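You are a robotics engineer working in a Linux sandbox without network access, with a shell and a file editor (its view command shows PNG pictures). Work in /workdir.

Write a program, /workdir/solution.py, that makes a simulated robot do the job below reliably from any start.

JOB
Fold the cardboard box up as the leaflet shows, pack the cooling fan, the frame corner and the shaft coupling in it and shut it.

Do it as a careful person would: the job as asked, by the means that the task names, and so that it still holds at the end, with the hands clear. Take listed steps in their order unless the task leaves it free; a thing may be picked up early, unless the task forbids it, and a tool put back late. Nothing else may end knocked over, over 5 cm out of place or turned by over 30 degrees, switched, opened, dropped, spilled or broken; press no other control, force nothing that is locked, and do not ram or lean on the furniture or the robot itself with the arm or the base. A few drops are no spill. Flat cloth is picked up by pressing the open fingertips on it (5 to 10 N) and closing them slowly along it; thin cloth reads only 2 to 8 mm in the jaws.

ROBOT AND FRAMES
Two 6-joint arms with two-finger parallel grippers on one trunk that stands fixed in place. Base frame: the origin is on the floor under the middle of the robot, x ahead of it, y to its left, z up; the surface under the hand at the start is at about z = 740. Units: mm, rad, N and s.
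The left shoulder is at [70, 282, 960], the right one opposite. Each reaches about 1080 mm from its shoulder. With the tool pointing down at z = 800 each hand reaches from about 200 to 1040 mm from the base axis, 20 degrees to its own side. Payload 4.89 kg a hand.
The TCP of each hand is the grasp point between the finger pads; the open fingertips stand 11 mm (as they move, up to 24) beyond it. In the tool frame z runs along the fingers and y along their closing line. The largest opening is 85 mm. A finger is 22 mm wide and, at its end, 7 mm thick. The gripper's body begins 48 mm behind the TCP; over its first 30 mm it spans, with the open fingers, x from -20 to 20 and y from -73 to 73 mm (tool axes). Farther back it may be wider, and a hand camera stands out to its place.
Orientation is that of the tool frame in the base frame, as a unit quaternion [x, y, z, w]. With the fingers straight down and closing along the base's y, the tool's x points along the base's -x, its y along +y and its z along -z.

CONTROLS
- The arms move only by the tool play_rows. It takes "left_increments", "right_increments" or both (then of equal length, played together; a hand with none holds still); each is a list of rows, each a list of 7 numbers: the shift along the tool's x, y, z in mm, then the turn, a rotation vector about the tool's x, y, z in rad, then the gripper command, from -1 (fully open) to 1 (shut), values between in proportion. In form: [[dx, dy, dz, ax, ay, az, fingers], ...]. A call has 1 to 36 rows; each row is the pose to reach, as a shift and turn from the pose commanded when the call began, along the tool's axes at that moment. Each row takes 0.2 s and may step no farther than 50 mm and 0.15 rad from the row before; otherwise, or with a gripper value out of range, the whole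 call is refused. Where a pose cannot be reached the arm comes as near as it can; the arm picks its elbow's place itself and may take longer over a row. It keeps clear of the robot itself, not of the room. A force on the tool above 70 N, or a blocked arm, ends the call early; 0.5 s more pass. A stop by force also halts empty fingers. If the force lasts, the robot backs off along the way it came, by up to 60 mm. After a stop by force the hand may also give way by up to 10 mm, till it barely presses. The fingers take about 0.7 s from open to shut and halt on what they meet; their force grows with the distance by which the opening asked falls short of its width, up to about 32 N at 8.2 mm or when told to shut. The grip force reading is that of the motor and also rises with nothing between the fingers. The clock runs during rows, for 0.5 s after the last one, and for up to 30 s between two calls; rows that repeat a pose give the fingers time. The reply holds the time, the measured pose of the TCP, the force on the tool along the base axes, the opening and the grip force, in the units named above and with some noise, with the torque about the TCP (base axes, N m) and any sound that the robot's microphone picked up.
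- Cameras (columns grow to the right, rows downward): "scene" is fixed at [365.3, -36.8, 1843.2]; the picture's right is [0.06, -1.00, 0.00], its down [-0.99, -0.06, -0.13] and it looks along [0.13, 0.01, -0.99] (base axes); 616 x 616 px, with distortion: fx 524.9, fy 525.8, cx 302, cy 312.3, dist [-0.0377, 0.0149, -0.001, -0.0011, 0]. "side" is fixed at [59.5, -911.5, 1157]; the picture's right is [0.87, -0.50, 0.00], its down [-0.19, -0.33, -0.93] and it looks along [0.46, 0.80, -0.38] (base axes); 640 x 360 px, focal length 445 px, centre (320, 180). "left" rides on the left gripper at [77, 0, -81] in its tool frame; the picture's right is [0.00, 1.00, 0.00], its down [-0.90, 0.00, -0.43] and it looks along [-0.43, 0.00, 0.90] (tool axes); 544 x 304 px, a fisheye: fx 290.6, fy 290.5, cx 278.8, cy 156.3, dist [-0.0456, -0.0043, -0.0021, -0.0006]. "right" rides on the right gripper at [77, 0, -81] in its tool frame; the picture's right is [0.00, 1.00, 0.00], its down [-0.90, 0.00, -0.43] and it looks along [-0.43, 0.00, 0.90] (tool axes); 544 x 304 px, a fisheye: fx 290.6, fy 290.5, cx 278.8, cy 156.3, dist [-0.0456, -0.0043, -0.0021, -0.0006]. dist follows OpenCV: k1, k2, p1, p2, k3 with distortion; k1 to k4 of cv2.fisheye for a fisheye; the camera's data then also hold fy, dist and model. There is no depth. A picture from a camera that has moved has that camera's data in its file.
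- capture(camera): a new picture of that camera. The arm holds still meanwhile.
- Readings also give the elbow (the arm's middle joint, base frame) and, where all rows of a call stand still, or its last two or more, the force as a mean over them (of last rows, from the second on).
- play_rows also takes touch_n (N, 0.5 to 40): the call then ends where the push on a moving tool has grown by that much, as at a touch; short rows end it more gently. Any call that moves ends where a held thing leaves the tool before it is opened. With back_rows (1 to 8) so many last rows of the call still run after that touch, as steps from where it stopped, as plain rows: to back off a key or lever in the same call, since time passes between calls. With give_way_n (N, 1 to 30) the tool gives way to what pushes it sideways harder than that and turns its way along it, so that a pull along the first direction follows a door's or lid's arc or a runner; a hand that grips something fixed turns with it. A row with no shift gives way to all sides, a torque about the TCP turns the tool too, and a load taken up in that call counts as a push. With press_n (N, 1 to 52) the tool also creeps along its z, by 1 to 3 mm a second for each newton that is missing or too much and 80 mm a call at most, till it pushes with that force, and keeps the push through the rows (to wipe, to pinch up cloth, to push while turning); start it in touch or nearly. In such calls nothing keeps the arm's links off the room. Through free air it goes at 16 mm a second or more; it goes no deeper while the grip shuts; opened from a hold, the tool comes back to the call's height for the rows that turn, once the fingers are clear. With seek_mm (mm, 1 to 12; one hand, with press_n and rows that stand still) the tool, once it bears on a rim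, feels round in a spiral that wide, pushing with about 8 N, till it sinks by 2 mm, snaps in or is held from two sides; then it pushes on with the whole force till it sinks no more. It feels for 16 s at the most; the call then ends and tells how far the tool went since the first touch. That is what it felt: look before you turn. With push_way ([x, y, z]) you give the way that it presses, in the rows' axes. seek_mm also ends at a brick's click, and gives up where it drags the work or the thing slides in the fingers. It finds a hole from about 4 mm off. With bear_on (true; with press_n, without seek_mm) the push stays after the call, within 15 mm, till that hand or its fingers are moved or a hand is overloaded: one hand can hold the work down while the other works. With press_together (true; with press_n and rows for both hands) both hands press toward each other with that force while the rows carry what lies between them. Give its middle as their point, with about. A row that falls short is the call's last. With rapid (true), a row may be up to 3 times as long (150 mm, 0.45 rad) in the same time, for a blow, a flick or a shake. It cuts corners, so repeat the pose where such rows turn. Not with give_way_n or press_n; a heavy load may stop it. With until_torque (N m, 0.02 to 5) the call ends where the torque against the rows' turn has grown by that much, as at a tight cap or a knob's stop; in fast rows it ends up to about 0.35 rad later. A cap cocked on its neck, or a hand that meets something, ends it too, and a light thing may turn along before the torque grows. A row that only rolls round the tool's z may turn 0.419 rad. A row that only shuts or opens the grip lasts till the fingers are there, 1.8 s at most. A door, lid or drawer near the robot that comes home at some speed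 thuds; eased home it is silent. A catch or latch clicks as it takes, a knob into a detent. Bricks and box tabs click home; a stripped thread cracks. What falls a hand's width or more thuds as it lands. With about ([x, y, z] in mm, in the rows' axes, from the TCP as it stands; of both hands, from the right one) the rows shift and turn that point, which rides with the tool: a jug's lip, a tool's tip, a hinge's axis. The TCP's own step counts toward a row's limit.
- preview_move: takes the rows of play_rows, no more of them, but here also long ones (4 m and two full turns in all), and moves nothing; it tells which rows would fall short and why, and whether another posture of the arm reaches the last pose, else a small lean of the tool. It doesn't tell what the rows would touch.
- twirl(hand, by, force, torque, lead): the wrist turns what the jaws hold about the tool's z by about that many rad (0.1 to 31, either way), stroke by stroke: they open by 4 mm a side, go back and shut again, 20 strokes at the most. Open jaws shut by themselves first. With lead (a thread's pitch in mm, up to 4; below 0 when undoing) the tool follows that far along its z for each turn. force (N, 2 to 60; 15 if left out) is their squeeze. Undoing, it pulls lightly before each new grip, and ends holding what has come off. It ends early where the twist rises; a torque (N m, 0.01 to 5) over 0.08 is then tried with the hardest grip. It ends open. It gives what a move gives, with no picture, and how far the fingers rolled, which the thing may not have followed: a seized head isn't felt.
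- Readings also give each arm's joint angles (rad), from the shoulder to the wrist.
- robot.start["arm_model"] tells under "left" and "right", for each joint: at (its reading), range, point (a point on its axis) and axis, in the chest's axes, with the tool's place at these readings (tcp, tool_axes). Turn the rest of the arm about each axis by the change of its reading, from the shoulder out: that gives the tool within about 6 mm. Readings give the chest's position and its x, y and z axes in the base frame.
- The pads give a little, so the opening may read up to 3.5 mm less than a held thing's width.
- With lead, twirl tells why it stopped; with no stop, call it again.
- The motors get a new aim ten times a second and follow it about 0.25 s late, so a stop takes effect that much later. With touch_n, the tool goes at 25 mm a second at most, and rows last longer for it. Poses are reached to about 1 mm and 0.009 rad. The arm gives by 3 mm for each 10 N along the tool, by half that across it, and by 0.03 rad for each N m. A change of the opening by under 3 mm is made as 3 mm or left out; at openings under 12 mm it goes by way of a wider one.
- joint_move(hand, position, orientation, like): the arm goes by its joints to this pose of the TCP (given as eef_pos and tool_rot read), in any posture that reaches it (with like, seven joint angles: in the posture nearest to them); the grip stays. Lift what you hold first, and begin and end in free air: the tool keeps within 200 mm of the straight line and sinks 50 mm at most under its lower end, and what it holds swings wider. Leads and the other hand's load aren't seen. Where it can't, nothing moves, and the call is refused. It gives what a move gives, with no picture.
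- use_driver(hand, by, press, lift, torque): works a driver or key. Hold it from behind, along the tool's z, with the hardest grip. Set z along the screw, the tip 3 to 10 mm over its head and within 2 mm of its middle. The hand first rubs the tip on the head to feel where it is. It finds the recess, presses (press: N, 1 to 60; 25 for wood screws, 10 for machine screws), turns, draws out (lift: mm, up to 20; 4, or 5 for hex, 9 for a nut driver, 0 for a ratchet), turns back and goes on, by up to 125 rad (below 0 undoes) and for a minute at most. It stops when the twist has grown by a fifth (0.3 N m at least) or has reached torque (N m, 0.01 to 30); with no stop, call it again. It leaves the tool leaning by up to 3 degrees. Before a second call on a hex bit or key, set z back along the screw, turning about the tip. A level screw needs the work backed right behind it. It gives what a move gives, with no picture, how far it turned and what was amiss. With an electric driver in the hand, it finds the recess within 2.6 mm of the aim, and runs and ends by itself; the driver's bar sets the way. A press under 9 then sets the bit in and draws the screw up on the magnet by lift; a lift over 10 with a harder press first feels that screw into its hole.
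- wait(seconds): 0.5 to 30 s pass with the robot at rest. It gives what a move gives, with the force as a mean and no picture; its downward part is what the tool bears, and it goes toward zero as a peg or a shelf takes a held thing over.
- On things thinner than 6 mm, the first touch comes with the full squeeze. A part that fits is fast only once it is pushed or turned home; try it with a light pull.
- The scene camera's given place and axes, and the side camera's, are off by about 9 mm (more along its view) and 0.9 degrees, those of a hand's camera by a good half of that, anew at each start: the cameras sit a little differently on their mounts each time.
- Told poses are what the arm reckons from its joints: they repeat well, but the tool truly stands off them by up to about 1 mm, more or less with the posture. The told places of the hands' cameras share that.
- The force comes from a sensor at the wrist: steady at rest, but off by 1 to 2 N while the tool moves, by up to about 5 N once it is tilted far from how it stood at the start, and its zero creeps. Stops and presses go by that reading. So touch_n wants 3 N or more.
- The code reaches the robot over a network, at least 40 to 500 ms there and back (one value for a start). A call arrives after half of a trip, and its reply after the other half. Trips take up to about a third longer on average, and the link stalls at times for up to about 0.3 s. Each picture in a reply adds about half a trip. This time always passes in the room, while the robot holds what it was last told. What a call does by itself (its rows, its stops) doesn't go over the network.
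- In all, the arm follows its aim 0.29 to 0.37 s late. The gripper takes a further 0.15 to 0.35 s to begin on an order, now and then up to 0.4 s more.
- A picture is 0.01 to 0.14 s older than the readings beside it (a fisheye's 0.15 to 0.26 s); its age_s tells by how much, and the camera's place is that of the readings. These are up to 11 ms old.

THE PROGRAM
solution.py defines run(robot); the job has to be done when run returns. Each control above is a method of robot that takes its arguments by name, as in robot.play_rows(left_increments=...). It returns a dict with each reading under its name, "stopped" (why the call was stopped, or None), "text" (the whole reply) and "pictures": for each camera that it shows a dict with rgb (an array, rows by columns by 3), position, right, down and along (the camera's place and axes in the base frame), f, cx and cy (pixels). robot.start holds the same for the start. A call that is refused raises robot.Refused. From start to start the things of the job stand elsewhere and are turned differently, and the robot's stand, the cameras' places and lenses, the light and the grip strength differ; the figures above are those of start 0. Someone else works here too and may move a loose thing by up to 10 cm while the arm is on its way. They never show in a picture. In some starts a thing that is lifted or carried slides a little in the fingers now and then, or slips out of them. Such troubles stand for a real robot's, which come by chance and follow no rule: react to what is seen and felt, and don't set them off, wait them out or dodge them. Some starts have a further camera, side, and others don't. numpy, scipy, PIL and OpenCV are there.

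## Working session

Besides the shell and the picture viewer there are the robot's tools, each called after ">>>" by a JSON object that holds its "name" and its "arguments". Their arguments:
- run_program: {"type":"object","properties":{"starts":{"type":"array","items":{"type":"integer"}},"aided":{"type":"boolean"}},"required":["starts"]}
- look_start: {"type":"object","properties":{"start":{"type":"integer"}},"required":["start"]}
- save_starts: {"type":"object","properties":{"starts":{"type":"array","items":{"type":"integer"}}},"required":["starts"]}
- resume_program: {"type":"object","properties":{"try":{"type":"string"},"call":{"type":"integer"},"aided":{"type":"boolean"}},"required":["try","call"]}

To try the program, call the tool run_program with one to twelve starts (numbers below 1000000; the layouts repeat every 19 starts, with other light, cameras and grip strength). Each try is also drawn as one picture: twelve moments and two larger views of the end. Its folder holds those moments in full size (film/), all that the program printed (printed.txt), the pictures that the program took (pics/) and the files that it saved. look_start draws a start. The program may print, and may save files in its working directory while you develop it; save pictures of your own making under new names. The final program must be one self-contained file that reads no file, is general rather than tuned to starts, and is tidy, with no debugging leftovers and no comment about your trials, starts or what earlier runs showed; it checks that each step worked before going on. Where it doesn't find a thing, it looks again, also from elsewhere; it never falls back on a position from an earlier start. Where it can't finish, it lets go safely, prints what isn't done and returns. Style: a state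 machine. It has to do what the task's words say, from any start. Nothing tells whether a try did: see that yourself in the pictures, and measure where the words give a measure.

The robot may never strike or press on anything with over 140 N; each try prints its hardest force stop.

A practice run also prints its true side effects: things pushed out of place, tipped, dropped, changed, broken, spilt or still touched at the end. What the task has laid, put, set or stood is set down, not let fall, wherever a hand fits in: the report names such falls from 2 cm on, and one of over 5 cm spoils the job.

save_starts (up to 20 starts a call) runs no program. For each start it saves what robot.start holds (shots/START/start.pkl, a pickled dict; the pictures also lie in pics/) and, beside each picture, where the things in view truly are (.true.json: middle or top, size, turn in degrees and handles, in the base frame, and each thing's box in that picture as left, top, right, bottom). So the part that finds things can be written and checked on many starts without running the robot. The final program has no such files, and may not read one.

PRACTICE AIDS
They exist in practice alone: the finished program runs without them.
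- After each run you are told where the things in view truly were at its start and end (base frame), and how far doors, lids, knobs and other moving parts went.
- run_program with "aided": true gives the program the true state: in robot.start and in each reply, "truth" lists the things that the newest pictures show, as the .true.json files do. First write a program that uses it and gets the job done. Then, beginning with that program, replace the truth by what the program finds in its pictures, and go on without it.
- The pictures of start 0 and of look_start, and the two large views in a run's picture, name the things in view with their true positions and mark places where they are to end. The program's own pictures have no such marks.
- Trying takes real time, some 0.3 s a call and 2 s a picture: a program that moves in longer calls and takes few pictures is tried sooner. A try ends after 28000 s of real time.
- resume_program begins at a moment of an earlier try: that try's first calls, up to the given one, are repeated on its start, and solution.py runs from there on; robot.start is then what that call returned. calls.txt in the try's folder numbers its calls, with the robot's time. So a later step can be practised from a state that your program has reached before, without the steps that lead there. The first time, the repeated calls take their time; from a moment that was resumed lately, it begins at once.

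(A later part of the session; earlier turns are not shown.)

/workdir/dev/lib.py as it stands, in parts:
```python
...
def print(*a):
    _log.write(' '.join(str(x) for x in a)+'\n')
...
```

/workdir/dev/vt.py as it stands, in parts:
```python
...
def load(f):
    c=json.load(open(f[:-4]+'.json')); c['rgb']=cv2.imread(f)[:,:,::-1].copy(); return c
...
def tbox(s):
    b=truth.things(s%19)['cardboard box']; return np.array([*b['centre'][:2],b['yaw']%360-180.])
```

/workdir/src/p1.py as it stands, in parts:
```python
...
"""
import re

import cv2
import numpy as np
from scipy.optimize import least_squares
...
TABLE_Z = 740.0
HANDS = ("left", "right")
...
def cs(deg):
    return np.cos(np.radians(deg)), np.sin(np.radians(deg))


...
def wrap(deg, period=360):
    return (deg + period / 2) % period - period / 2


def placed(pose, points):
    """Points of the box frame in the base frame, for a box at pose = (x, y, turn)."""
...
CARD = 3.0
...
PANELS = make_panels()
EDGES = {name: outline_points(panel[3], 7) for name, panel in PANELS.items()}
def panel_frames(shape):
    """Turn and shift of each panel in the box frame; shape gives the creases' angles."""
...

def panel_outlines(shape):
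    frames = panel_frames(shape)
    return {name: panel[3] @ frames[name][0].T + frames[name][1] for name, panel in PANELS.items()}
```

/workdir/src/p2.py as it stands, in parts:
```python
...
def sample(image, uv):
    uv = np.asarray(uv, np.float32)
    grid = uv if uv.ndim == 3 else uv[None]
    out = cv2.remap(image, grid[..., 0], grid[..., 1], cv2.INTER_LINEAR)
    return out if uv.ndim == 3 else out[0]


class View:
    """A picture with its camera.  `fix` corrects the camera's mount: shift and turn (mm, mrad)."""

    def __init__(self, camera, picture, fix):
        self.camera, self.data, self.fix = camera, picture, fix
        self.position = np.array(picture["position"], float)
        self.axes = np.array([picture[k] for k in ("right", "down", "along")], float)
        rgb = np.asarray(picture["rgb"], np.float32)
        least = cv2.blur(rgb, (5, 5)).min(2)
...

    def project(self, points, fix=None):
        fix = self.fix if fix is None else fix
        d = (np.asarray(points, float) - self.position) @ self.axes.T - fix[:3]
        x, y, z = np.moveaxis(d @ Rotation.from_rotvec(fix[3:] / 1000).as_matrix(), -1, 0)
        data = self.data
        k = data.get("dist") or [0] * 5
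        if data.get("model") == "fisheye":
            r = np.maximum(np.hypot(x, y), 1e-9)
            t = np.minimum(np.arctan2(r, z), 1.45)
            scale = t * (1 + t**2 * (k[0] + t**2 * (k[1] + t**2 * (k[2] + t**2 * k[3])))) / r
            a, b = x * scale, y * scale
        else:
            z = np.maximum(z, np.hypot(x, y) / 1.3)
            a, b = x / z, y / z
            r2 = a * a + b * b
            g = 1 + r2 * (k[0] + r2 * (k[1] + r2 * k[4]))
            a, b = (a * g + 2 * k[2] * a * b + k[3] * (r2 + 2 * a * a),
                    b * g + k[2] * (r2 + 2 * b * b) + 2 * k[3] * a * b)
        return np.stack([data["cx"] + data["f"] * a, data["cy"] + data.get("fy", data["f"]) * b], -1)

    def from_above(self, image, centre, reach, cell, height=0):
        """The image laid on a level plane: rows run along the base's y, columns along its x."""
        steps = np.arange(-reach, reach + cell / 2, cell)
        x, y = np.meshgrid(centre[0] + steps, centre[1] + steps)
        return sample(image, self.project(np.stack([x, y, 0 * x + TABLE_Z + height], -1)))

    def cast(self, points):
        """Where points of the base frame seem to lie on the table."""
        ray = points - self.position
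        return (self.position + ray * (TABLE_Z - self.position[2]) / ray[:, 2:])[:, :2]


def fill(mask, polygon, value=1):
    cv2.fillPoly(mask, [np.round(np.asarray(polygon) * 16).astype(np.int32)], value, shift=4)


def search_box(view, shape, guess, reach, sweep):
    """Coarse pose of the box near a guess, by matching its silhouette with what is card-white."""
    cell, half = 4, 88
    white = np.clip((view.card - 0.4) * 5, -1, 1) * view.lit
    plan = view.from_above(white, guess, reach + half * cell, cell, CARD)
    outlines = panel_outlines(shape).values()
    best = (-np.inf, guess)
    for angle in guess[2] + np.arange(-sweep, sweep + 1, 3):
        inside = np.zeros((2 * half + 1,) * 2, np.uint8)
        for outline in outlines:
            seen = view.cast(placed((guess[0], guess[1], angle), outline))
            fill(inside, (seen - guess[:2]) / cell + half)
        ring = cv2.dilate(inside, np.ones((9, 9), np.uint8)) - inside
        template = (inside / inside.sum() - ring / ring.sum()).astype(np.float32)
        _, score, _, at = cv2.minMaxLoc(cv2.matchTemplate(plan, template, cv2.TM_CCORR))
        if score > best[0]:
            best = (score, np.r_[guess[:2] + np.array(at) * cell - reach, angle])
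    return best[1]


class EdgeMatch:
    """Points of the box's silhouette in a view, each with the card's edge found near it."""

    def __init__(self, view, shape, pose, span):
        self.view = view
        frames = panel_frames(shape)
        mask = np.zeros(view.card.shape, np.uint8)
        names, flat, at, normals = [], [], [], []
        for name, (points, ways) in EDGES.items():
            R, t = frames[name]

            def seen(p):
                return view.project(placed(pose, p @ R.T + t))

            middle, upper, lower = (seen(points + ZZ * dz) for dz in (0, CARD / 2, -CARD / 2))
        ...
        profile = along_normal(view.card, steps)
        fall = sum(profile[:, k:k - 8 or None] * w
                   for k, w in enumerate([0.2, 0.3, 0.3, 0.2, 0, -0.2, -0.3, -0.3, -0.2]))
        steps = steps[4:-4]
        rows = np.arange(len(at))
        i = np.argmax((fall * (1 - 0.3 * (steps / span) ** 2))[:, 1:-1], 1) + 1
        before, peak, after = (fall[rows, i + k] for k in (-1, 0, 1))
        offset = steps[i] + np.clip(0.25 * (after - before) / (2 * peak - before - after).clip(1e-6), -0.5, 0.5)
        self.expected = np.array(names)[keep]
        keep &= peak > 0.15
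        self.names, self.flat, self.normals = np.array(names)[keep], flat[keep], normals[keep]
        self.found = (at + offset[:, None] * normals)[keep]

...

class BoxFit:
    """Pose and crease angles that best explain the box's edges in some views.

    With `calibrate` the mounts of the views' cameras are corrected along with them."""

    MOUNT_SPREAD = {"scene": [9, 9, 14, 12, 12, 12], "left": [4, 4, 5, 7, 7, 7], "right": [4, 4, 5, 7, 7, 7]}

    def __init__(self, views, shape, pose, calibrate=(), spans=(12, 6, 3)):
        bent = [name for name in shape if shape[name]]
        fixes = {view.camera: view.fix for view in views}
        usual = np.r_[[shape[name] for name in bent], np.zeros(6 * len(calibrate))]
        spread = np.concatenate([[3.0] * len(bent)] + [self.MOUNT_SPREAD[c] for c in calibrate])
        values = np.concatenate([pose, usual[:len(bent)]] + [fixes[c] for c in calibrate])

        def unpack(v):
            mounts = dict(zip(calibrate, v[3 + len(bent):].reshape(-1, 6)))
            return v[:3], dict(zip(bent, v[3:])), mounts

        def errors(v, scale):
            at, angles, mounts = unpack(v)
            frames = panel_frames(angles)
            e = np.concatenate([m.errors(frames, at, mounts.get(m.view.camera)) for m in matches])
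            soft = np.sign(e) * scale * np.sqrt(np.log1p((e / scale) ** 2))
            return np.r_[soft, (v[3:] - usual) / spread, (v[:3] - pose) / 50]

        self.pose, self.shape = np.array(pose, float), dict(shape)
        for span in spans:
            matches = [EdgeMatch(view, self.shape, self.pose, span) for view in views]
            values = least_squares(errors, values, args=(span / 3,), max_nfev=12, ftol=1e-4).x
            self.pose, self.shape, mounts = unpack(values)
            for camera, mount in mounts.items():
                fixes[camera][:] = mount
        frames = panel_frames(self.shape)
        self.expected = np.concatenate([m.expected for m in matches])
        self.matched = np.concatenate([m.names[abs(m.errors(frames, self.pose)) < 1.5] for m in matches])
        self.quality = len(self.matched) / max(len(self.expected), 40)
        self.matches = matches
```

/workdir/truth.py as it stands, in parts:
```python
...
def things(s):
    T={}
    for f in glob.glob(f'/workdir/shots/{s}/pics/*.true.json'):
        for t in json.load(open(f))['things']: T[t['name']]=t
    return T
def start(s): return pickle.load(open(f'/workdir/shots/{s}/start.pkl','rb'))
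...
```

View /workdir/tmp/a.png

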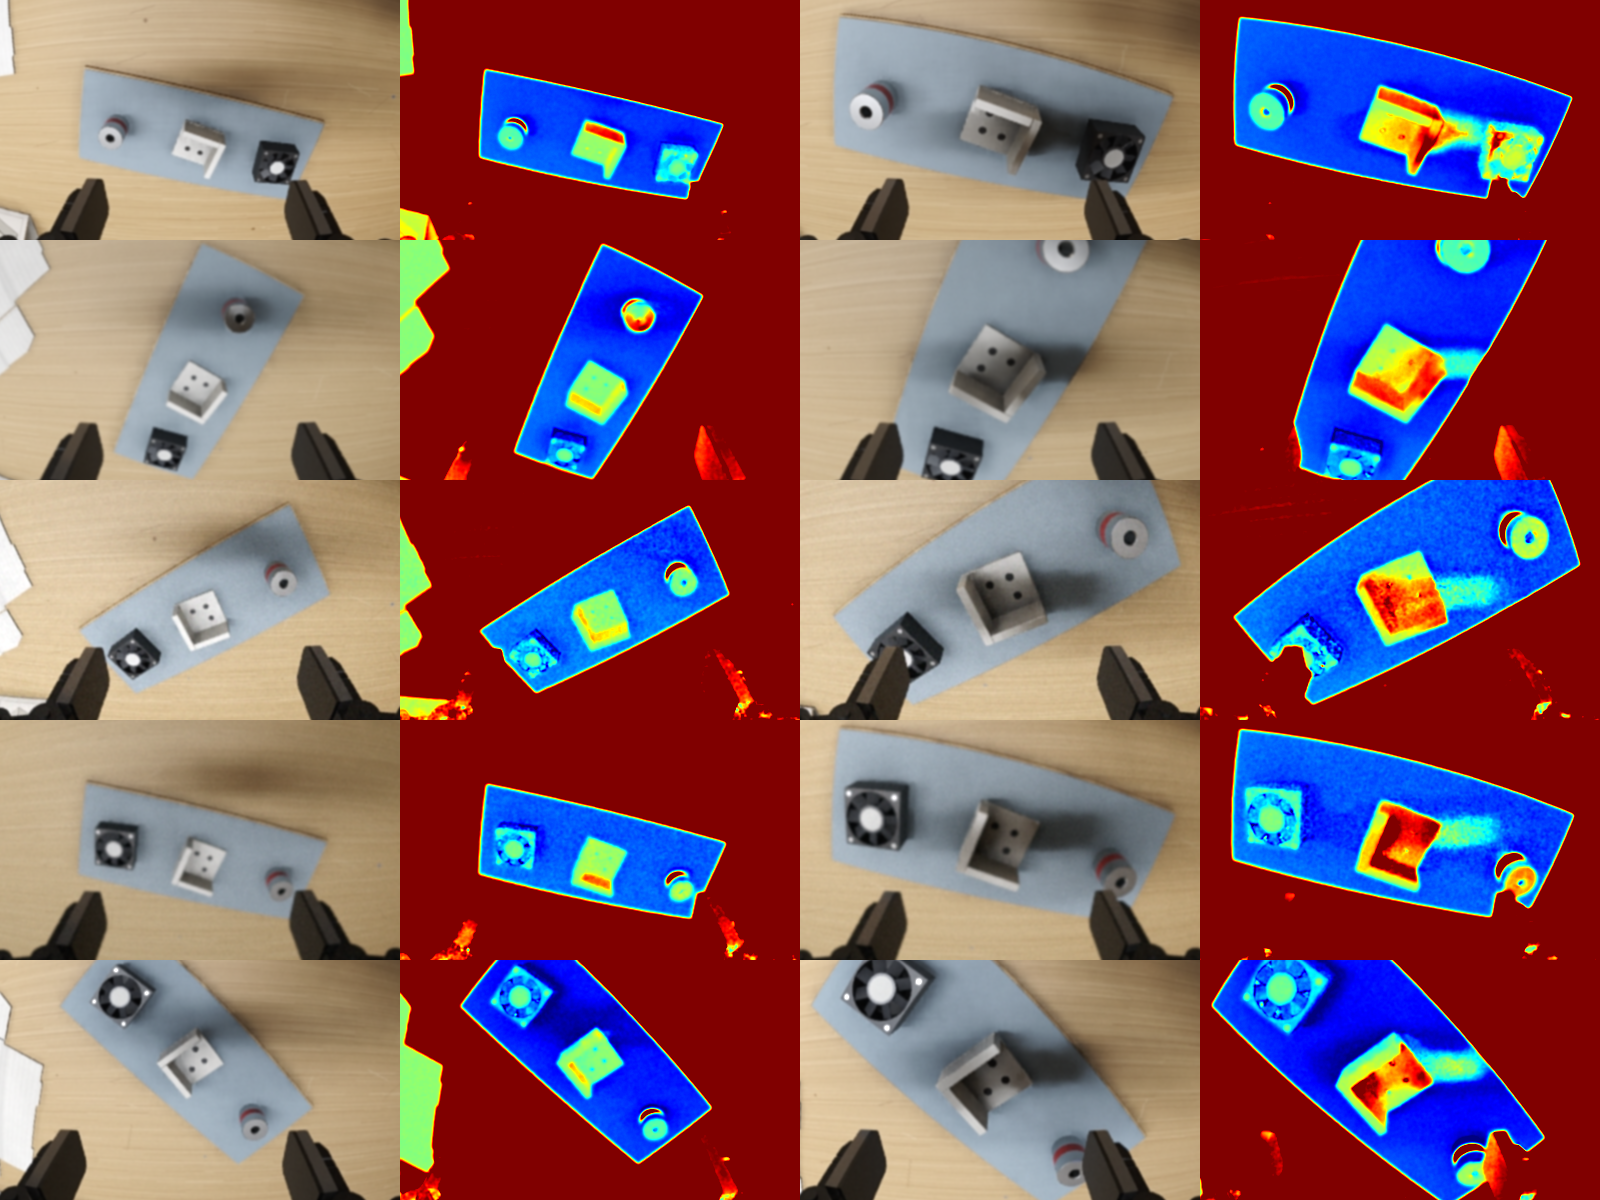

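```bash
cd /workdir; python3 - <<'E'
s=open('src/p1.py').read()
s=s.replace("import re\n","import re\nfrom collections import Counter, namedtuple\nfrom enum import Enum, auto\n")
s=s.replace('''def panel_outlines(shape):
    frames = panel_frames(shape)
    return {name: panel[3] @ frames[name][0].T + frames[name][1] for name, panel in PANELS.items()}
''','''def panel_outlines(shape):
    """Points round each panel, in the box frame."""
    frames = panel_frames(shape)
    return [EDGES[name][0] @ frames[name][0].T + frames[name][1] for name in PANELS]
''')
open('src/p1.py','w').write(s)
s=open('src/p2.py').read()
a=s.index('class View:'); b=s.index('    def project(')
s=s[:a]+'''def fill(mask, polygon, value=1):
    cv2.fillPoly(mask, [np.round(np.asarray(polygon) * 16).astype(np.int32)], value, shift=4)


def disc(radius):
    return cv2.getStructuringElement(cv2.MORPH_ELLIPSE, (2 * radius + 1,) * 2)


class Camera:
    """What is learnt of a camera: the error of its mount (mm, mrad) and the colour of white in it."""

    def __init__(self, name):
        self.name, self.fix, self.tint = name, np.zeros(6), None
        self.spread = [9, 9, 14, 12, 12, 12] if name == "scene" else [4, 4, 5, 7, 7, 7]


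class View:
    """A picture, scaled so that the card is white, with the place it was taken from."""

    def __init__(self, camera, picture):
        self.camera, self.data = camera, picture
        self.position = np.array(picture["position"], float)
        self.axes = np.array([picture[k] for k in ("right", "down", "along")], float)
        rgb = np.asarray(picture["rgb"], np.float32)
        least = cv2.blur(rgb, (5, 5)).min(2)
        white = np.median(rgb[least >= np.percentile(least, 97)], 0)
        self.white = white if camera.tint is None else camera.tint * (white / camera.tint).max()
        self.rgb = (rgb / self.white).astype(np.float32)
        self.card = 2 * self.rgb.min(2) - self.rgb.max(2)
        self.lit = (self.rgb.max(2) > 0.3).astype(np.float32)
        self.whiteness = np.clip((self.card - 0.35) * 5, -1, 1) * self.lit

    def colours(self):
        """Brightness, and how much bluer and greener than red each pixel is (log ratios)."""
        r, g, b = cv2.split(cv2.GaussianBlur(self.rgb, (0, 0), 1) + 0.02)
        return np.maximum(np.maximum(r, g), b), np.log(b / r), np.log(g / r)

'''+s[b:]
s=s.replace("fix = self.fix if fix is None else fix","fix = self.camera.fix if fix is None else fix")
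a=s.index('def fill(mask, polygon, value=1):',s.index('def cast')); b=s.index('class EdgeMatch')
s=s[:a].rstrip('\n')+'''

    def box_mask(self, shape, pose):
        mask = np.zeros(self.card.shape, np.uint8)
        for outline in panel_outlines(shape):
            fill(mask, self.project(placed(pose, outline)))
        return mask


def search_box(views, shape, guess, reach, sweep):
    """Coarse pose of the box near a guess, by matching its silhouette with what is card-white."""
    cell, half = 4, 90
    plans = [view.from_above(view.whiteness, guess, reach + half * cell, cell, CARD) for view in views]
    outlines = panel_outlines(shape)
    best = (-np.inf, guess)
    for angle in guess[2] + np.arange(-sweep, sweep + 1, 3):
        scores = 0
        for view, plan in zip(views, plans):
            inside = np.zeros((2 * half + 1,) * 2, np.uint8)
            for outline in outlines:
                seen = view.cast(placed((guess[0], guess[1], angle), outline))
                fill(inside, (seen - guess[:2]) / cell + half)
            ring = cv2.dilate(inside, disc(5)) - inside
            template = inside / max(inside.sum(), 1) - ring / max(ring.sum(), 1)
            scores = scores + cv2.matchTemplate(plan, template.astype(np.float32), cv2.TM_CCORR)
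        _, score, _, at = cv2.minMaxLoc(scores)
        if score > best[0]:
            best = (score, np.r_[guess[:2] + np.array(at) * cell - reach, wrap(angle)])
    return best[1]


def scan_crease(views, shape, pose, name, angles):
    """The angle of one crease at which the box's silhouette best covers what is card-white."""
    scores = [sum((view.whiteness * view.box_mask({**shape, name: angle}, pose)).sum() for view in views)
              for angle in angles]
    return angles[int(np.argmax(scores))]


'''+s[b:]
a=s.index('class BoxFit')
s=s[:a]+'''class BoxFit:
    """Pose and crease angles that best explain the box's edges in some views.

    The mounts of the cameras in `calibrate` are corrected along with them.  `quality` is the
    share of the silhouette that lies on edges of card."""

    def __init__(self, views, shape, pose, calibrate=(), spans=(12, 6, 3)):
        bent = [name for name in shape if shape[name]]
        usual = np.r_[[shape[name] for name in bent], np.zeros(6 * len(calibrate))]
        spread = np.concatenate([[2.0] * len(bent)] + [camera.spread for camera in calibrate])
        values = np.concatenate([pose, usual[:len(bent)]] + [camera.fix for camera in calibrate])

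        def unpack(v):
            return v[:3], dict(zip(bent, v[3:])), dict(zip(calibrate, v[3 + len(bent):].reshape(-1, 6)))

        def errors(v, scale):
            at, angles, fixes = unpack(v)
            frames = panel_frames(angles)
            e = np.concatenate([m.errors(frames, at, fixes.get(m.view.camera)) for m in matches])
            soft = np.sign(e) * scale * np.sqrt(np.log1p((e / scale) ** 2))
            return np.r_[soft, (v[3:] - usual) / spread, (v[:3] - pose) / 50]

        self.pose, self.shape = np.array(pose, float), dict(shape)
        for span in spans:
            matches = [EdgeMatch(view, self.shape, self.pose, span) for view in views]
            values = least_squares(errors, values, args=(span / 3,), max_nfev=8, ftol=1e-3).x
            self.pose, self.shape, fixes = unpack(values)
            for camera, fix in fixes.items():
                camera.fix = fix
        frames = panel_frames(self.shape)
        matched = sum((abs(m.errors(frames, self.pose)) < 1.5).sum() for m in matches)
        self.quality = matched / max(sum(m.expected for m in matches), 50)


Part = namedtuple("Part", "name size height round dark slot")
PARTS = (
    Part("cooling fan", 40, 20, False, True, (50, -4)),
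    Part("frame corner", 42, 28, False, False, (-2, -4)),
    Part("shaft coupling", 25, 30, True, False, (-52, -4)),
)
Sighting = namedtuple("Sighting", "score at turn")


def things_in(view, hidden):
    """Masks of what is neither table, mat nor board, and of what is black among that."""
    value, blue, green = view.colours()
    dark = value < 0.42 * np.median(value)
    red = green < -0.42
    ground = ((blue < -0.38) & ~red) | (green > 0.25) | (blue > 0.075)
    shown = 1 - hidden
    if view.camera.name in HANDS:
        rows, columns = np.indices(value.shape)
        shown = shown * ((rows < 192) | ((abs(columns - view.data["cx"]) < 75) & (rows < 285)))
    masks = []
    for mask in (dark | ~ground, dark):
        mask = cv2.morphologyEx(mask.astype(np.uint8) * shown.astype(np.uint8), cv2.MORPH_CLOSE, disc(1))
        masks.append(cv2.morphologyEx(mask, cv2.MORPH_OPEN, disc(1)).astype(np.float32))
    return masks


def find_part(view, masks, part, centre, reach):
    """Where an upright prism of the part's size and shade best fills the things in a view."""
    cell, half = 1.5, 28
    reach = cell * round(reach / cell)
    heights = 6 + part.height * np.array([0.5 if part.round else 0.1, 0.6, 1.0])
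    thing, dark = ([view.from_above(mask, centre, reach + half * cell, cell, z) for z in heights]
                   for mask in masks)
    solid, dark = (np.mean(thing, 0) + np.min(thing, 0)) / 2, np.mean(dark, 0)
    if part.dark:
        body = np.minimum(solid, cv2.morphologyEx(dark, cv2.MORPH_CLOSE, disc(8)))
    else:
        body = solid if part.round else solid - dark
    x, y = np.meshgrid(*[np.arange(-half, half + 1) * cell] * 2)
    best = Sighting(-np.inf, centre, 0)
    for angle in [0] if part.round else range(-45, 45, 3):
        c, s = cs(angle)
        out = np.hypot(x, y) if part.round else np.maximum(abs(c * x + s * y), abs(c * y - s * x))
        out = out - part.size / 2
        inside = np.clip(0.5 - out / cell, 0, 1)
        ring = (1 - inside) * (out < 7)
        scores = (cv2.matchTemplate(body, (inside / inside.sum()).astype(np.float32), cv2.TM_CCORR)
                  - cv2.matchTemplate(solid, (ring / ring.sum()).astype(np.float32), cv2.TM_CCORR))
        _, score, _, at = cv2.minMaxLoc(scores)
        if score > best.score:
            best = Sighting(score, np.asarray(centre[:2]) + np.array(at) * cell - reach, angle)
    return best


class Site:
    """A map of the table: where it has been seen to be bare."""

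    CELL, CORNER, SIZE = 4.0, np.array([0.0, -1000.0]), (500, 300)

    def __init__(self):
        rows, columns = np.indices(self.SIZE)
        self.points = np.stack([columns, rows], -1) * self.CELL + self.CORNER
        self.bare = np.zeros(self.SIZE, np.uint8)
        self.under_box = np.zeros(self.SIZE, np.uint8)

    def add(self, view):
        value, blue, green = view.colours()
        wood = (blue < -0.33) & (blue > -0.95) & (green < -0.08) & (green > -0.36) & (value > 0.42)
        mat = (green > 0.25) & (blue < green + 0.03) & (value > 0.2)
        seen = sample((wood | mat).astype(np.float32),
                      view.project(np.dstack([self.points, np.full(self.SIZE, TABLE_Z)])))
        near = np.linalg.norm(self.points - view.position[:2], axis=2) < 1.7 * (view.position[2] - TABLE_Z)
        self.bare |= cv2.morphologyEx(((seen > 0.5) & near).astype(np.uint8), cv2.MORPH_OPEN, disc(1))

    def add_blank(self, pose):
        for outline in panel_outlines({}):
            fill(self.under_box, (placed(pose, outline)[:, :2] - self.CORNER) / self.CELL)

    def depth(self, mask):
        """Distance from a region's border, positive inside."""
        inner, outer = (cv2.distanceTransform(m.astype(np.uint8), cv2.DIST_L2, 5) for m in (mask, ~mask))
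        return (inner - outer - np.where(mask, 0.5, -0.5)).astype(np.float32) * self.CELL

    def update(self):
        free = cv2.morphologyEx(self.bare | self.under_box, cv2.MORPH_CLOSE, disc(2))
        labels = cv2.connectedComponents(free)[1]
        free = labels == np.bincount(labels[self.under_box > 0]).argmax()
        table = np.zeros(self.SIZE, np.uint8)
        cv2.fillConvexPoly(table, cv2.convexHull(cv2.findNonZero(self.bare * free)), 1)
        before_edge = (np.cumsum(cv2.erode(table, disc(2)), 1) == 0) & table.any(1, keepdims=True)
        self.room, self.footing = self.depth(free | before_edge), self.depth(table > 0)

    def least(self, field, poses, points):
        """For each pose of the box, the least of a field over points of the box frame."""
        at = placed(np.asarray(poses, float).T[:, :, None], np.broadcast_to(points, (len(poses), *points.shape)))
        return sample(field, (at - self.CORNER) / self.CELL).min(1)


'''
s=s.replace("self.expected = np.array(names)[keep]","self.expected = keep.sum()")
open('src/p2.py','w').write(s)
E
cat > tmp/m.py <<'E'
from dev.vt import *
import time
exec(open('src/p1.py').read()+open('src/p2.py').read())
np.set_printoptions(precision=1,suppress=True,linewidth=200)
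print('coarse from start pictures')
for s in range(19):
    v=View(Camera('scene'),truth.start(s)['pictures']['scene']); p=search_box([v],{},np.array([480,-100,0.]),400,180); f=BoxFit([v],{},p,spans=(6,3))
    print(s,p-tbox(s),round(f.quality,2),end=' | ')
print()
maps=[]
for s in (0,1,2,3,4,6,7,8,9,10):
    C={c:Camera(c) for c in('scene','left','right')}; T=truth.things(s)
    L=sorted(glob.glob(f'runs/025_start{s}/pics/0[01]*_left.png'))[1:]
    V=[View(C['right'],load(f)) for f in sorted(glob.glob(f'runs/025_start{s}/pics/0[01]*_right.png'))[1:]]+[View(C['left'],load(L[0]))]
    g=BoxFit(V,{},tbox(s),calibrate=(C['left'],C['right']),spans=(14,8,4,3))
    S=Site()
    for v in V: S.add(v); v.camera.tint=v.white
    S.add_blank(g.pose); S.update()
    im=np.dstack([np.clip(128+S.room*6,0,255),np.clip(128+S.footing*6,0,255),S.bare*200]).astype(np.uint8); maps.append(im[80:430,20:250].transpose(1,0,2)[::-1,::-1])
    out=[]
    for f in L:
        v=View(C['left'],load(f)); M=things_in(v,v.box_mask({},g.pose))
        for p in PARTS:
            if p.name not in T: continue
            t=T[p.name]; r=find_part(v,M,p,np.array(t['centre'][:2]),150)
            out.append(f"{r.score:.2f} {np.round(r.at-t['centre'][:2]).astype(int)} {0 if p.round else wrap(r.turn-t['yaw'],90):.0f}")
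        out.append('||')
    print(s,(g.pose-tbox(s)),' '.join(out))
maps+=[maps[0]*0]*2
cv2.imwrite('tmp/a.png',np.vstack([np.hstack(maps[i:i+4]) for i in(0,4,8)]))
E
python3 tmp/m.py | sed 's/  */ /g'
```

```text
coarse from start picturesTraceback (most recent call last):
  File "/workdir/tmp/m.py", line 7, in <module>
    v=View(Camera('scene'),truth.start(s)['pictures']['scene']); p=search_box([v],{},np.array([480,-100,0.]),400,180); f=BoxFit([v],{},p,spans=(6,3))
                                                                   ~~~~~~~~~~^^^^^^^^^^^^^^^^^^^^^^^^^^^^^^^^^^^^^^^^
  File "<string>", line 214, in search_box
  File "<string>", line 197, in from_above
  File "<string>", line 178, in project
ValueError: The truth value of an array with more than one element is ambiguous. Use a.any() or a.all()
```

```bash
cd /workdir; python3 - <<'E'
s=open('src/p2.py').read()
s=s.replace('''k = data.get("dist") or [0] * 5''','''k = data.get("dist", np.zeros(5))''')
open('src/p2.py','w').write(s)
E
python3 tmp/m.py | sed 's/  */ /g'
```

```text
coarse from start pictures
0 [8. 5. 1.] 1.0 | 1 [-17. 0. 1.] 1.0 | 2 [-1. 9. 1.] 0.85 | 3 [-6. 8. -1.] 0.83 | 4 [ 10. -24. -1.] 1.0 | 5 [12. 18. 0.] 0.92 | 6 [ 8. -13. 0.] 0.84 | 7 [5. 6. 1.] 1.0 | 8 [-7. -3. -2.] 0.91 | 9 [-16. 23. -1.] 1.0 | 10 [-15. -15. -1.] 0.74 | 11 [-10. -3. -1.] 0.62 | 12 [11. -1. 1.] 1.0 | 13 [0. 8. 0.] 0.87 | 14 [ 8. -1. -1.] 0.87 | 15 [ 8. 2. -2.] 0.63 | 16 [-1. -3. 1.] 0.64 | 17 [-6. -2. 0.] 0.93 | 18 [12. 5. 1.] 0.7 | 
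0 [ 0.1 -0.9 0.1] 0.00 [ 36 -44] -41 0.31 [ 52 -78] 9 0.45 [ 2 -2] 0 || 0.46 [ 0 -2] 1 0.63 [-4 2] 0 0.54 [2 0] 0 || 0.48 [-6 -2] -20 0.62 [-81 -10] 24 0.56 [ 6 -8] 0 ||
1 [0. 0.9 0.2] 0.43 [-4 4] -7 0.68 [0 2] 1 0.53 [6 6] 0 || 0.48 [0 4] 5 0.71 [0 2] 1 0.70 [-6 -2] 0 || 0.26 [-3 16] -16 0.48 [74 38] -26 0.67 [0 6] 0 ||
2 [-0.3 0.1 0.3] 0.37 [-8 2] 0 0.66 [2 0] -1 0.55 [0 2] 0 || 0.42 [-8 4] 0 0.71 [2 0] -1 0.68 [0 0] 0 || 0.46 [-8 4] 0 0.56 [82 40] 38 0.82 [0 2] 0 ||
3 [-0.2 0.5 -0.2] 0.54 [-2 2] -2 0.71 [0 2] 3 0.54 [-2 2] 0 || 0.51 [-2 4] 7 0.73 [0 2] 0 0.67 [-2 2] 0 || 0.29 [-9 14] 16 0.44 [78 38] -21 0.60 [-2 2] 0 ||
4 [ 0.6 -0.4 -0.3] 0.10 [ 2 -14] -15 0.38 [ 40 -108] 14 0.23 [-130 -129] 0 || 0.65 [-2 2] 0 0.72 [-2 0] 2 0.42 [-150 -66] 0 || 0.61 [-2 3] 3 0.53 [-80 -8] 35 0.56 [-10 -6] 0 ||
6 [ 1.3 0.4 -0.8] 0.56 [2 0] -3 0.77 [4 0] 2 0.54 [10 9] 0 || 0.37 [-4 8] 3 0.72 [4 0] -1 0.60 [9 4] 0 || 0.31 [-51 118] 3 0.45 [-70 -6] -10 0.57 [4 2] 0 ||
7 [ 1.2 0.6 -0. ] 0.82 [2 3] 1 0.68 [-3 -2] 0 0.45 [136 -56] 0 || 0.64 [-2 2] 1 0.69 [-2 0] 0 0.49 [9 4] 0 || 0.56 [-2 3] 1 0.43 [ -87 -110] 36 0.56 [-138 -44] 0 ||
8 [-0.5 0.4 0.2] 0.72 [-4 0] 1 0.70 [-6 -3] 0 0.53 [4 6] 0 || 0.77 [-3 2] 1 0.65 [-4 2] 0 0.57 [9 2] 0 || 0.54 [3 0] -8 0.47 [-75 -58] 9 0.57 [10 0] 0 ||
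9 [0.9 1.5 0.4] 0.50 [-2 3] -8 0.74 [3 2] -3 0.54 [6 9] 0 || 0.46 [-3 6] -5 0.71 [3 2] 0 0.69 [0 3] 0 || 0.43 [-3 9] -5 0.48 [84 40] -42 0.75 [3 3] 0 ||
10 [-0.7 -0.5 0.4] 0.78 [-3 0] 0 0.71 [-3 -2] -1 0.50 [-2 0] 0 || 0.69 [-3 0] -3 0.68 [-2 -2] 2 0.44 [-112 -140] 0 || 0.67 [-3 2] 3 0.43 [ -86 -117] 23 0.52 [-124 -62] 0 ||
```

```bash
cd /workdir; cp tmp/a.png tmp/b.png; cat > tmp/m3.py <<'E'
from dev.vt import *
exec(open('src/p1.py').read()+open('src/p2.py').read())
rows=[]
for s in (0,2,4,6,7):
    C=Camera('left'); L=sorted(glob.glob(f'runs/025_start{s}/pics/0[01]*_left.png'))[1:]; C.tint=View(C,load(L[0])).white; T=truth.things(s)
    v=View(C,load(L[1])); M=things_in(v,v.box_mask({},tbox(s))); row=[]
    for p in PARTS:
        c=np.array(T[p.name]['centre'])
        row+=[v.from_above(np.clip(v.rgb[:,:,::-1]*255,0,255).astype(np.uint8),c,40,.5,22),v.from_above(np.dstack([M[0],M[1],M[0]*0])*255,c,40,.5,22).astype(np.uint8)]
    rows.append(np.hstack(row))
a=np.vstack(rows); b=cv2.imread('tmp/b.png'); b=cv2.resize(b,(a.shape[1],b.shape[0]*a.shape[1]//b.shape[1]))
cv2.imwrite('tmp/a.png',np.vstack([a,b]))
E
python3 tmp/m3.py && echo ok
```

```text
ok
```

View /workdir/tmp/a.png

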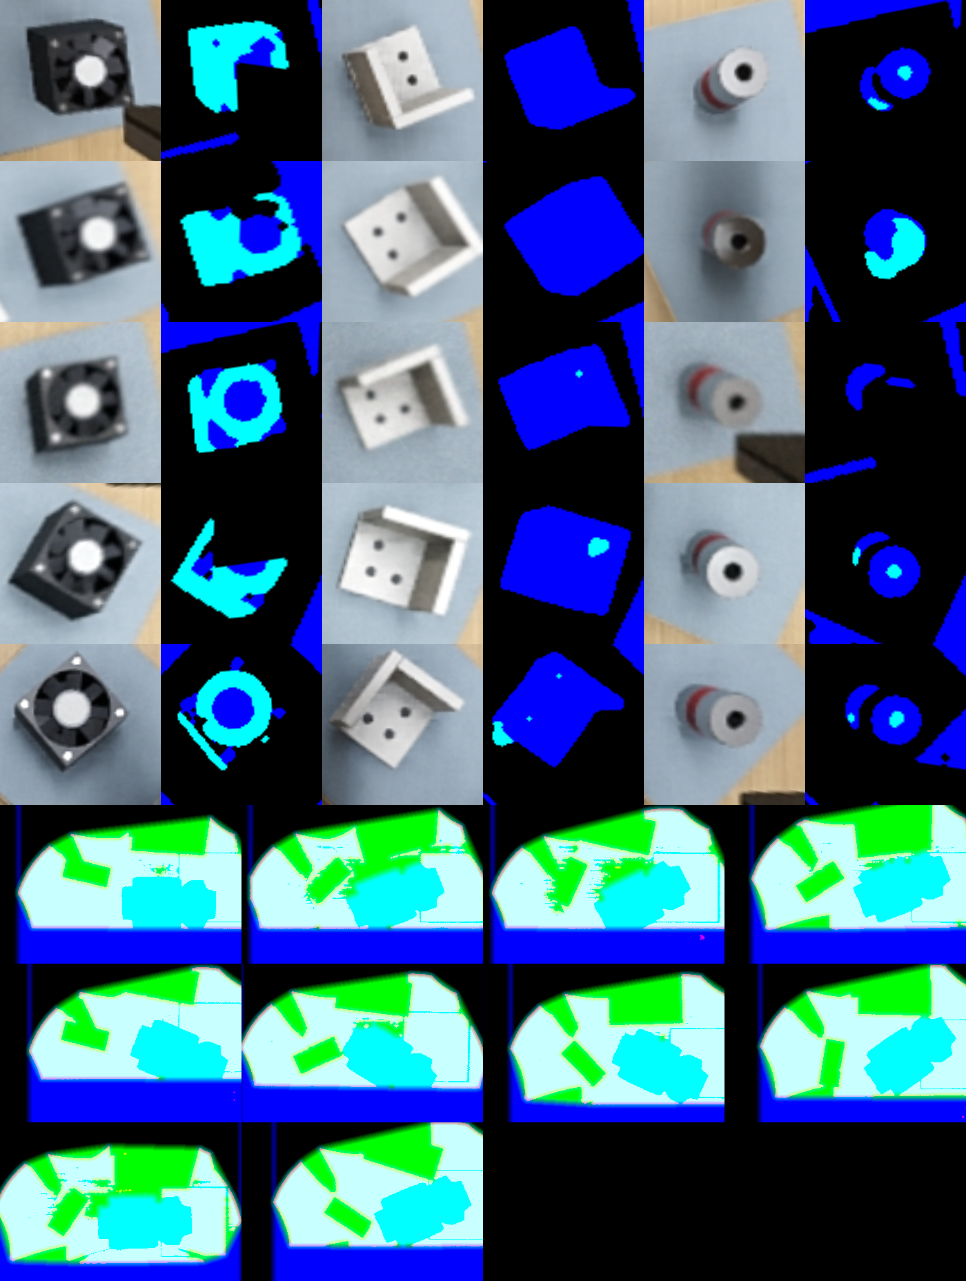

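```bash
cd /workdir; python3 - <<'E'
s=open('src/p2.py').read()
a=s.index('Part = namedtuple'); b=s.index('class Site')
s=s[:a]+'''Part = namedtuple("Part", "name size height slot")
FAN = Part("cooling fan", 40, 20, (50, -4))
CORNER = Part("frame corner", 42, 28, (-2, -4))
COUPLING = Part("shaft coupling", 25, 30, (-52, -4))
PARTS = (FAN, CORNER, COUPLING)
Sighting = namedtuple("Sighting", "score at turn")


def ramp(values, zero, one):
    return np.clip((values - zero) / (one - zero), 0, 1).astype(np.float32)


def find_part(view, hidden, part, centre, reach):
    """Where a part stands near a centre: the fan is a dark square, the frame corner a pale grey
    one, the coupling a grey disc over a red ring.  Pixels in `hidden` are left out."""
    cell, half = 1.5, 24
    reach = cell * round(reach / cell)
    value, blue, green = view.colours()
    shown = (1 - hidden).astype(np.float32)
    if view.camera.name in HANDS:
        rows, columns = np.indices(value.shape)
        shown *= (rows < 200) | ((abs(columns - view.data["cx"]) < 75) & (rows < 285))
    shade = np.log(np.median(value) / value)
    wood = min(np.percentile(blue, 35), -0.3)
    grey = ramp(blue, 0.72 * wood, 0.5 * wood) * ramp(blue, 0.11, 0.05) * ramp(green, 0.25, 0.15)

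    def plan(feature, *levels):
        layers = [view.from_above(feature * shown, centre, reach + half * cell, cell, 7 + k * part.height)
                  for k in levels]
        return np.min(layers, 0)

    if part is FAN:
        body = around = plan(ramp(shade, 0, 0.6), 0.05, 0.5, 1)
    elif part is CORNER:
        around = (plan(grey, 0.1, 0.5) + plan(grey, 0.1, 0.5, 1)) / 2
        body = around * (1 - plan(ramp(shade, 0.6, 0.9), 0.7))
    else:
        around = plan(grey, 1)
        body = around * (0.45 + 0.55 * cv2.dilate(plan(ramp(green - blue / 2, -0.1, -0.25), 0.5), disc(22)))
    x, y = np.meshgrid(*[np.arange(-half, half + 1) * cell] * 2)
    best = Sighting(-np.inf, centre, 0)
    for angle in [0] if part is COUPLING else range(-45, 45, 3):
        c, s = cs(angle)
        out = np.hypot(x, y) if part is COUPLING else np.maximum(abs(c * x + s * y), abs(c * y - s * x))
        out = out - part.size / 2
        inside = ramp(out, cell / 2, -cell / 2)
        ring = (1 - inside) * (out < 6)
        if part is FAN:
            inside *= np.hypot(x, y) > 10
        scores = (cv2.matchTemplate(body, inside / inside.sum(), cv2.TM_CCORR)
                  - cv2.matchTemplate(around, ring / ring.sum(), cv2.TM_CCORR))
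        _, score, _, at = cv2.minMaxLoc(scores)
        if score > best.score:
            best = Sighting(score, np.asarray(centre[:2]) + np.array(at) * cell - reach, angle)
    return best


'''+s[b:]
s=s.replace("(blue < -0.33) & (blue > -0.95) & (green < -0.08)","(blue < -0.2) & (blue > -0.95) & (green < -0.04)")
open('src/p2.py','w').write(s)
s=open('tmp/m.py').read()
a=s.index("print('coarse"); b=s.index("maps=[]")
s=s[:a]+s[b:]
s=s.replace("M=things_in(v,v.box_mask({},g.pose))","M=cv2.dilate(v.box_mask({},g.pose),disc(3))")
open('tmp/m.py','w').write(s)
E
python3 tmp/m.py | sed 's/  */ /g'
```

```text
Traceback (most recent call last):
  File "/workdir/tmp/m.py", line 21, in <module>
    out.append(f"{r.score:.2f} {np.round(r.at-t['centre'][:2]).astype(int)} {0 if p.round else wrap(r.turn-t['yaw'],90):.0f}")
                                                                                  ^^^^^^^
AttributeError: 'Part' object has no attribute 'round'. Did you mean: 'count'?
```

```bash
cd /workdir; sed -i 's/0 if p.round else/0 if p is COUPLING else/' tmp/m.py; python3 tmp/m.py | sed 's/  */ /g'
```

```text
0 [ 0.1 -0.9 0.1] 0.09 [ -34 -150] 19 0.22 [ -6 -82] -27 0.78 [3 0] 0 || 0.44 [ 0 -2] 1 0.68 [-2 2] 3 0.80 [2 0] 0 || 0.40 [-141 118] 25 0.57 [-2 0] 0 0.82 [2 0] 0 ||
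1 [0. 0.9 0.2] 0.60 [-3 3] 2 0.67 [-2 2] 1 0.76 [-2 2] 0 || 0.57 [-3 4] 5 0.69 [0 2] 1 0.74 [-3 0] 0 || 0.40 [-56 68] -19 0.19 [-64 69] -29 0.81 [-2 2] 0 ||
2 [-0.3 0.1 0.3] 0.56 [-2 0] 3 0.66 [0 0] -1 0.67 [2 2] 0 || 0.63 [-2 0] 0 0.69 [0 0] -1 0.45 [-4 -2] 0 || 0.62 [-2 2] 0 0.28 [-75 36] 38 0.38 [0 0] 0 ||
3 [-0.2 0.5 -0.2] 0.60 [-2 2] 1 0.74 [-2 0] 3 0.74 [-2 2] 0 || 0.46 [-4 6] 1 0.71 [-2 2] 0 0.73 [-2 2] 0 || 0.38 [-42 78] -20 0.19 [-46 78] -18 0.76 [-2 2] 0 ||
4 [ 0.6 -0.4 -0.3] 0.18 [-9 -9] 24 0.02 [-33 96] -40 0.07 [-64 12] 0 || 0.49 [-2 2] 0 0.72 [-2 0] 2 0.43 [-15 -8] 0 || 0.47 [21 88] -15 0.26 [-6 -3] 14 0.63 [-8 -3] 0 ||
6 [ 1.3 0.4 -0.8] 0.55 [3 0] 0 0.76 [4 0] 2 0.77 [6 2] 0 || 0.49 [-2 3] 0 0.70 [3 0] -1 0.77 [4 2] 0 || 0.33 [-33 81] -15 0.34 [3 2] -1 0.81 [4 2] 0 ||
7 [ 1.2 0.6 -0. ] 0.26 [30 38] -14 0.74 [0 0] 0 0.68 [0 2] 0 || 0.40 [2 0] 40 0.70 [0 0] 0 0.77 [0 2] 0 || 0.37 [0 0] 40 0.22 [ 0 -3] -9 0.40 [0 0] 0 ||
8 [-0.5 0.4 0.2] 0.34 [-32 26] 16 0.77 [-4 0] 0 0.78 [-3 2] 0 || 0.30 [44 -4] -14 0.74 [-4 2] 0 0.72 [-3 2] 0 || 0.32 [-16 136] 22 0.43 [-6 -2] 9 0.82 [-3 2] 0 ||
9 [0.9 1.5 0.4] 0.59 [2 2] -2 0.74 [3 2] -3 0.73 [2 3] 0 || 0.62 [0 3] 1 0.69 [3 3] 0 0.32 [-3 -2] 0 || 0.42 [0 4] -5 0.31 [2 2] 0 0.62 [2 2] 0 ||
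10 [-0.7 -0.5 0.4] 0.33 [0 0] -21 0.75 [-2 0] -1 0.69 [-2 0] 0 || 0.40 [ 0 -2] 42 0.71 [-2 0] 2 0.42 [ 0 -2] 0 || 0.34 [ 24 116] 15 0.44 [ 4 -4] 2 0.07 [-75 -34] 0 ||
```

```bash
cd /workdir; cat > tmp/m3.py <<'E'
from dev.vt import *
exec(open('src/p1.py').read()+open('src/p2.py').read())
acc={p.name:[] for p in PARTS}
for s in (0,1,2,3,4,6,7,8,9,10):
    C={c:Camera(c) for c in('left','right')}; L=sorted(glob.glob(f'runs/025_start{s}/pics/0[01]*_left.png'))[1:]; T=truth.things(s)
    V=[View(C['right'],load(f)) for f in sorted(glob.glob(f'runs/025_start{s}/pics/0[01]*_right.png'))[1:]]+[View(C['left'],load(L[0]))]
    g=BoxFit(V,{},tbox(s),calibrate=(C['left'],C['right']),spans=(14,8,4,3)); C['left'].tint=V[-1].white
    for f in L[1:]:
        v=View(C['left'],load(f))
        for p in PARTS:
            t=T[p.name]; X,Y=np.meshgrid(*[np.arange(-36,36.1,.25)]*2)
            acc[p.name].append(sample(v.rgb,v.project(placed((*t['centre'][:2],t['yaw']),np.dstack([X,Y,X*0+8+p.height])))))
out=[]
for p in PARTS:
    A=acc[p.name]; ref=A[8][40:-40,40:-40,1]
    for it in range(3):
        B=[]
        for a in A:
            _,sc,_,at=cv2.minMaxLoc(cv2.matchTemplate(a[...,1],ref,cv2.TM_CCOEFF_NORMED)); B.append(a[at[1]:at[1]+209,at[0]:at[0]+209])
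        m=np.median(B,0); ref=m[...,1].astype(np.float32)
    out.append(cv2.resize(np.clip(m[:,:,::-1]*255,0,255).astype(np.uint8),None,fx=2,fy=2))
cv2.imwrite('tmp/a.png',np.hstack(out))
E
python3 tmp/m3.py && echo ok
```

```text
ok
```

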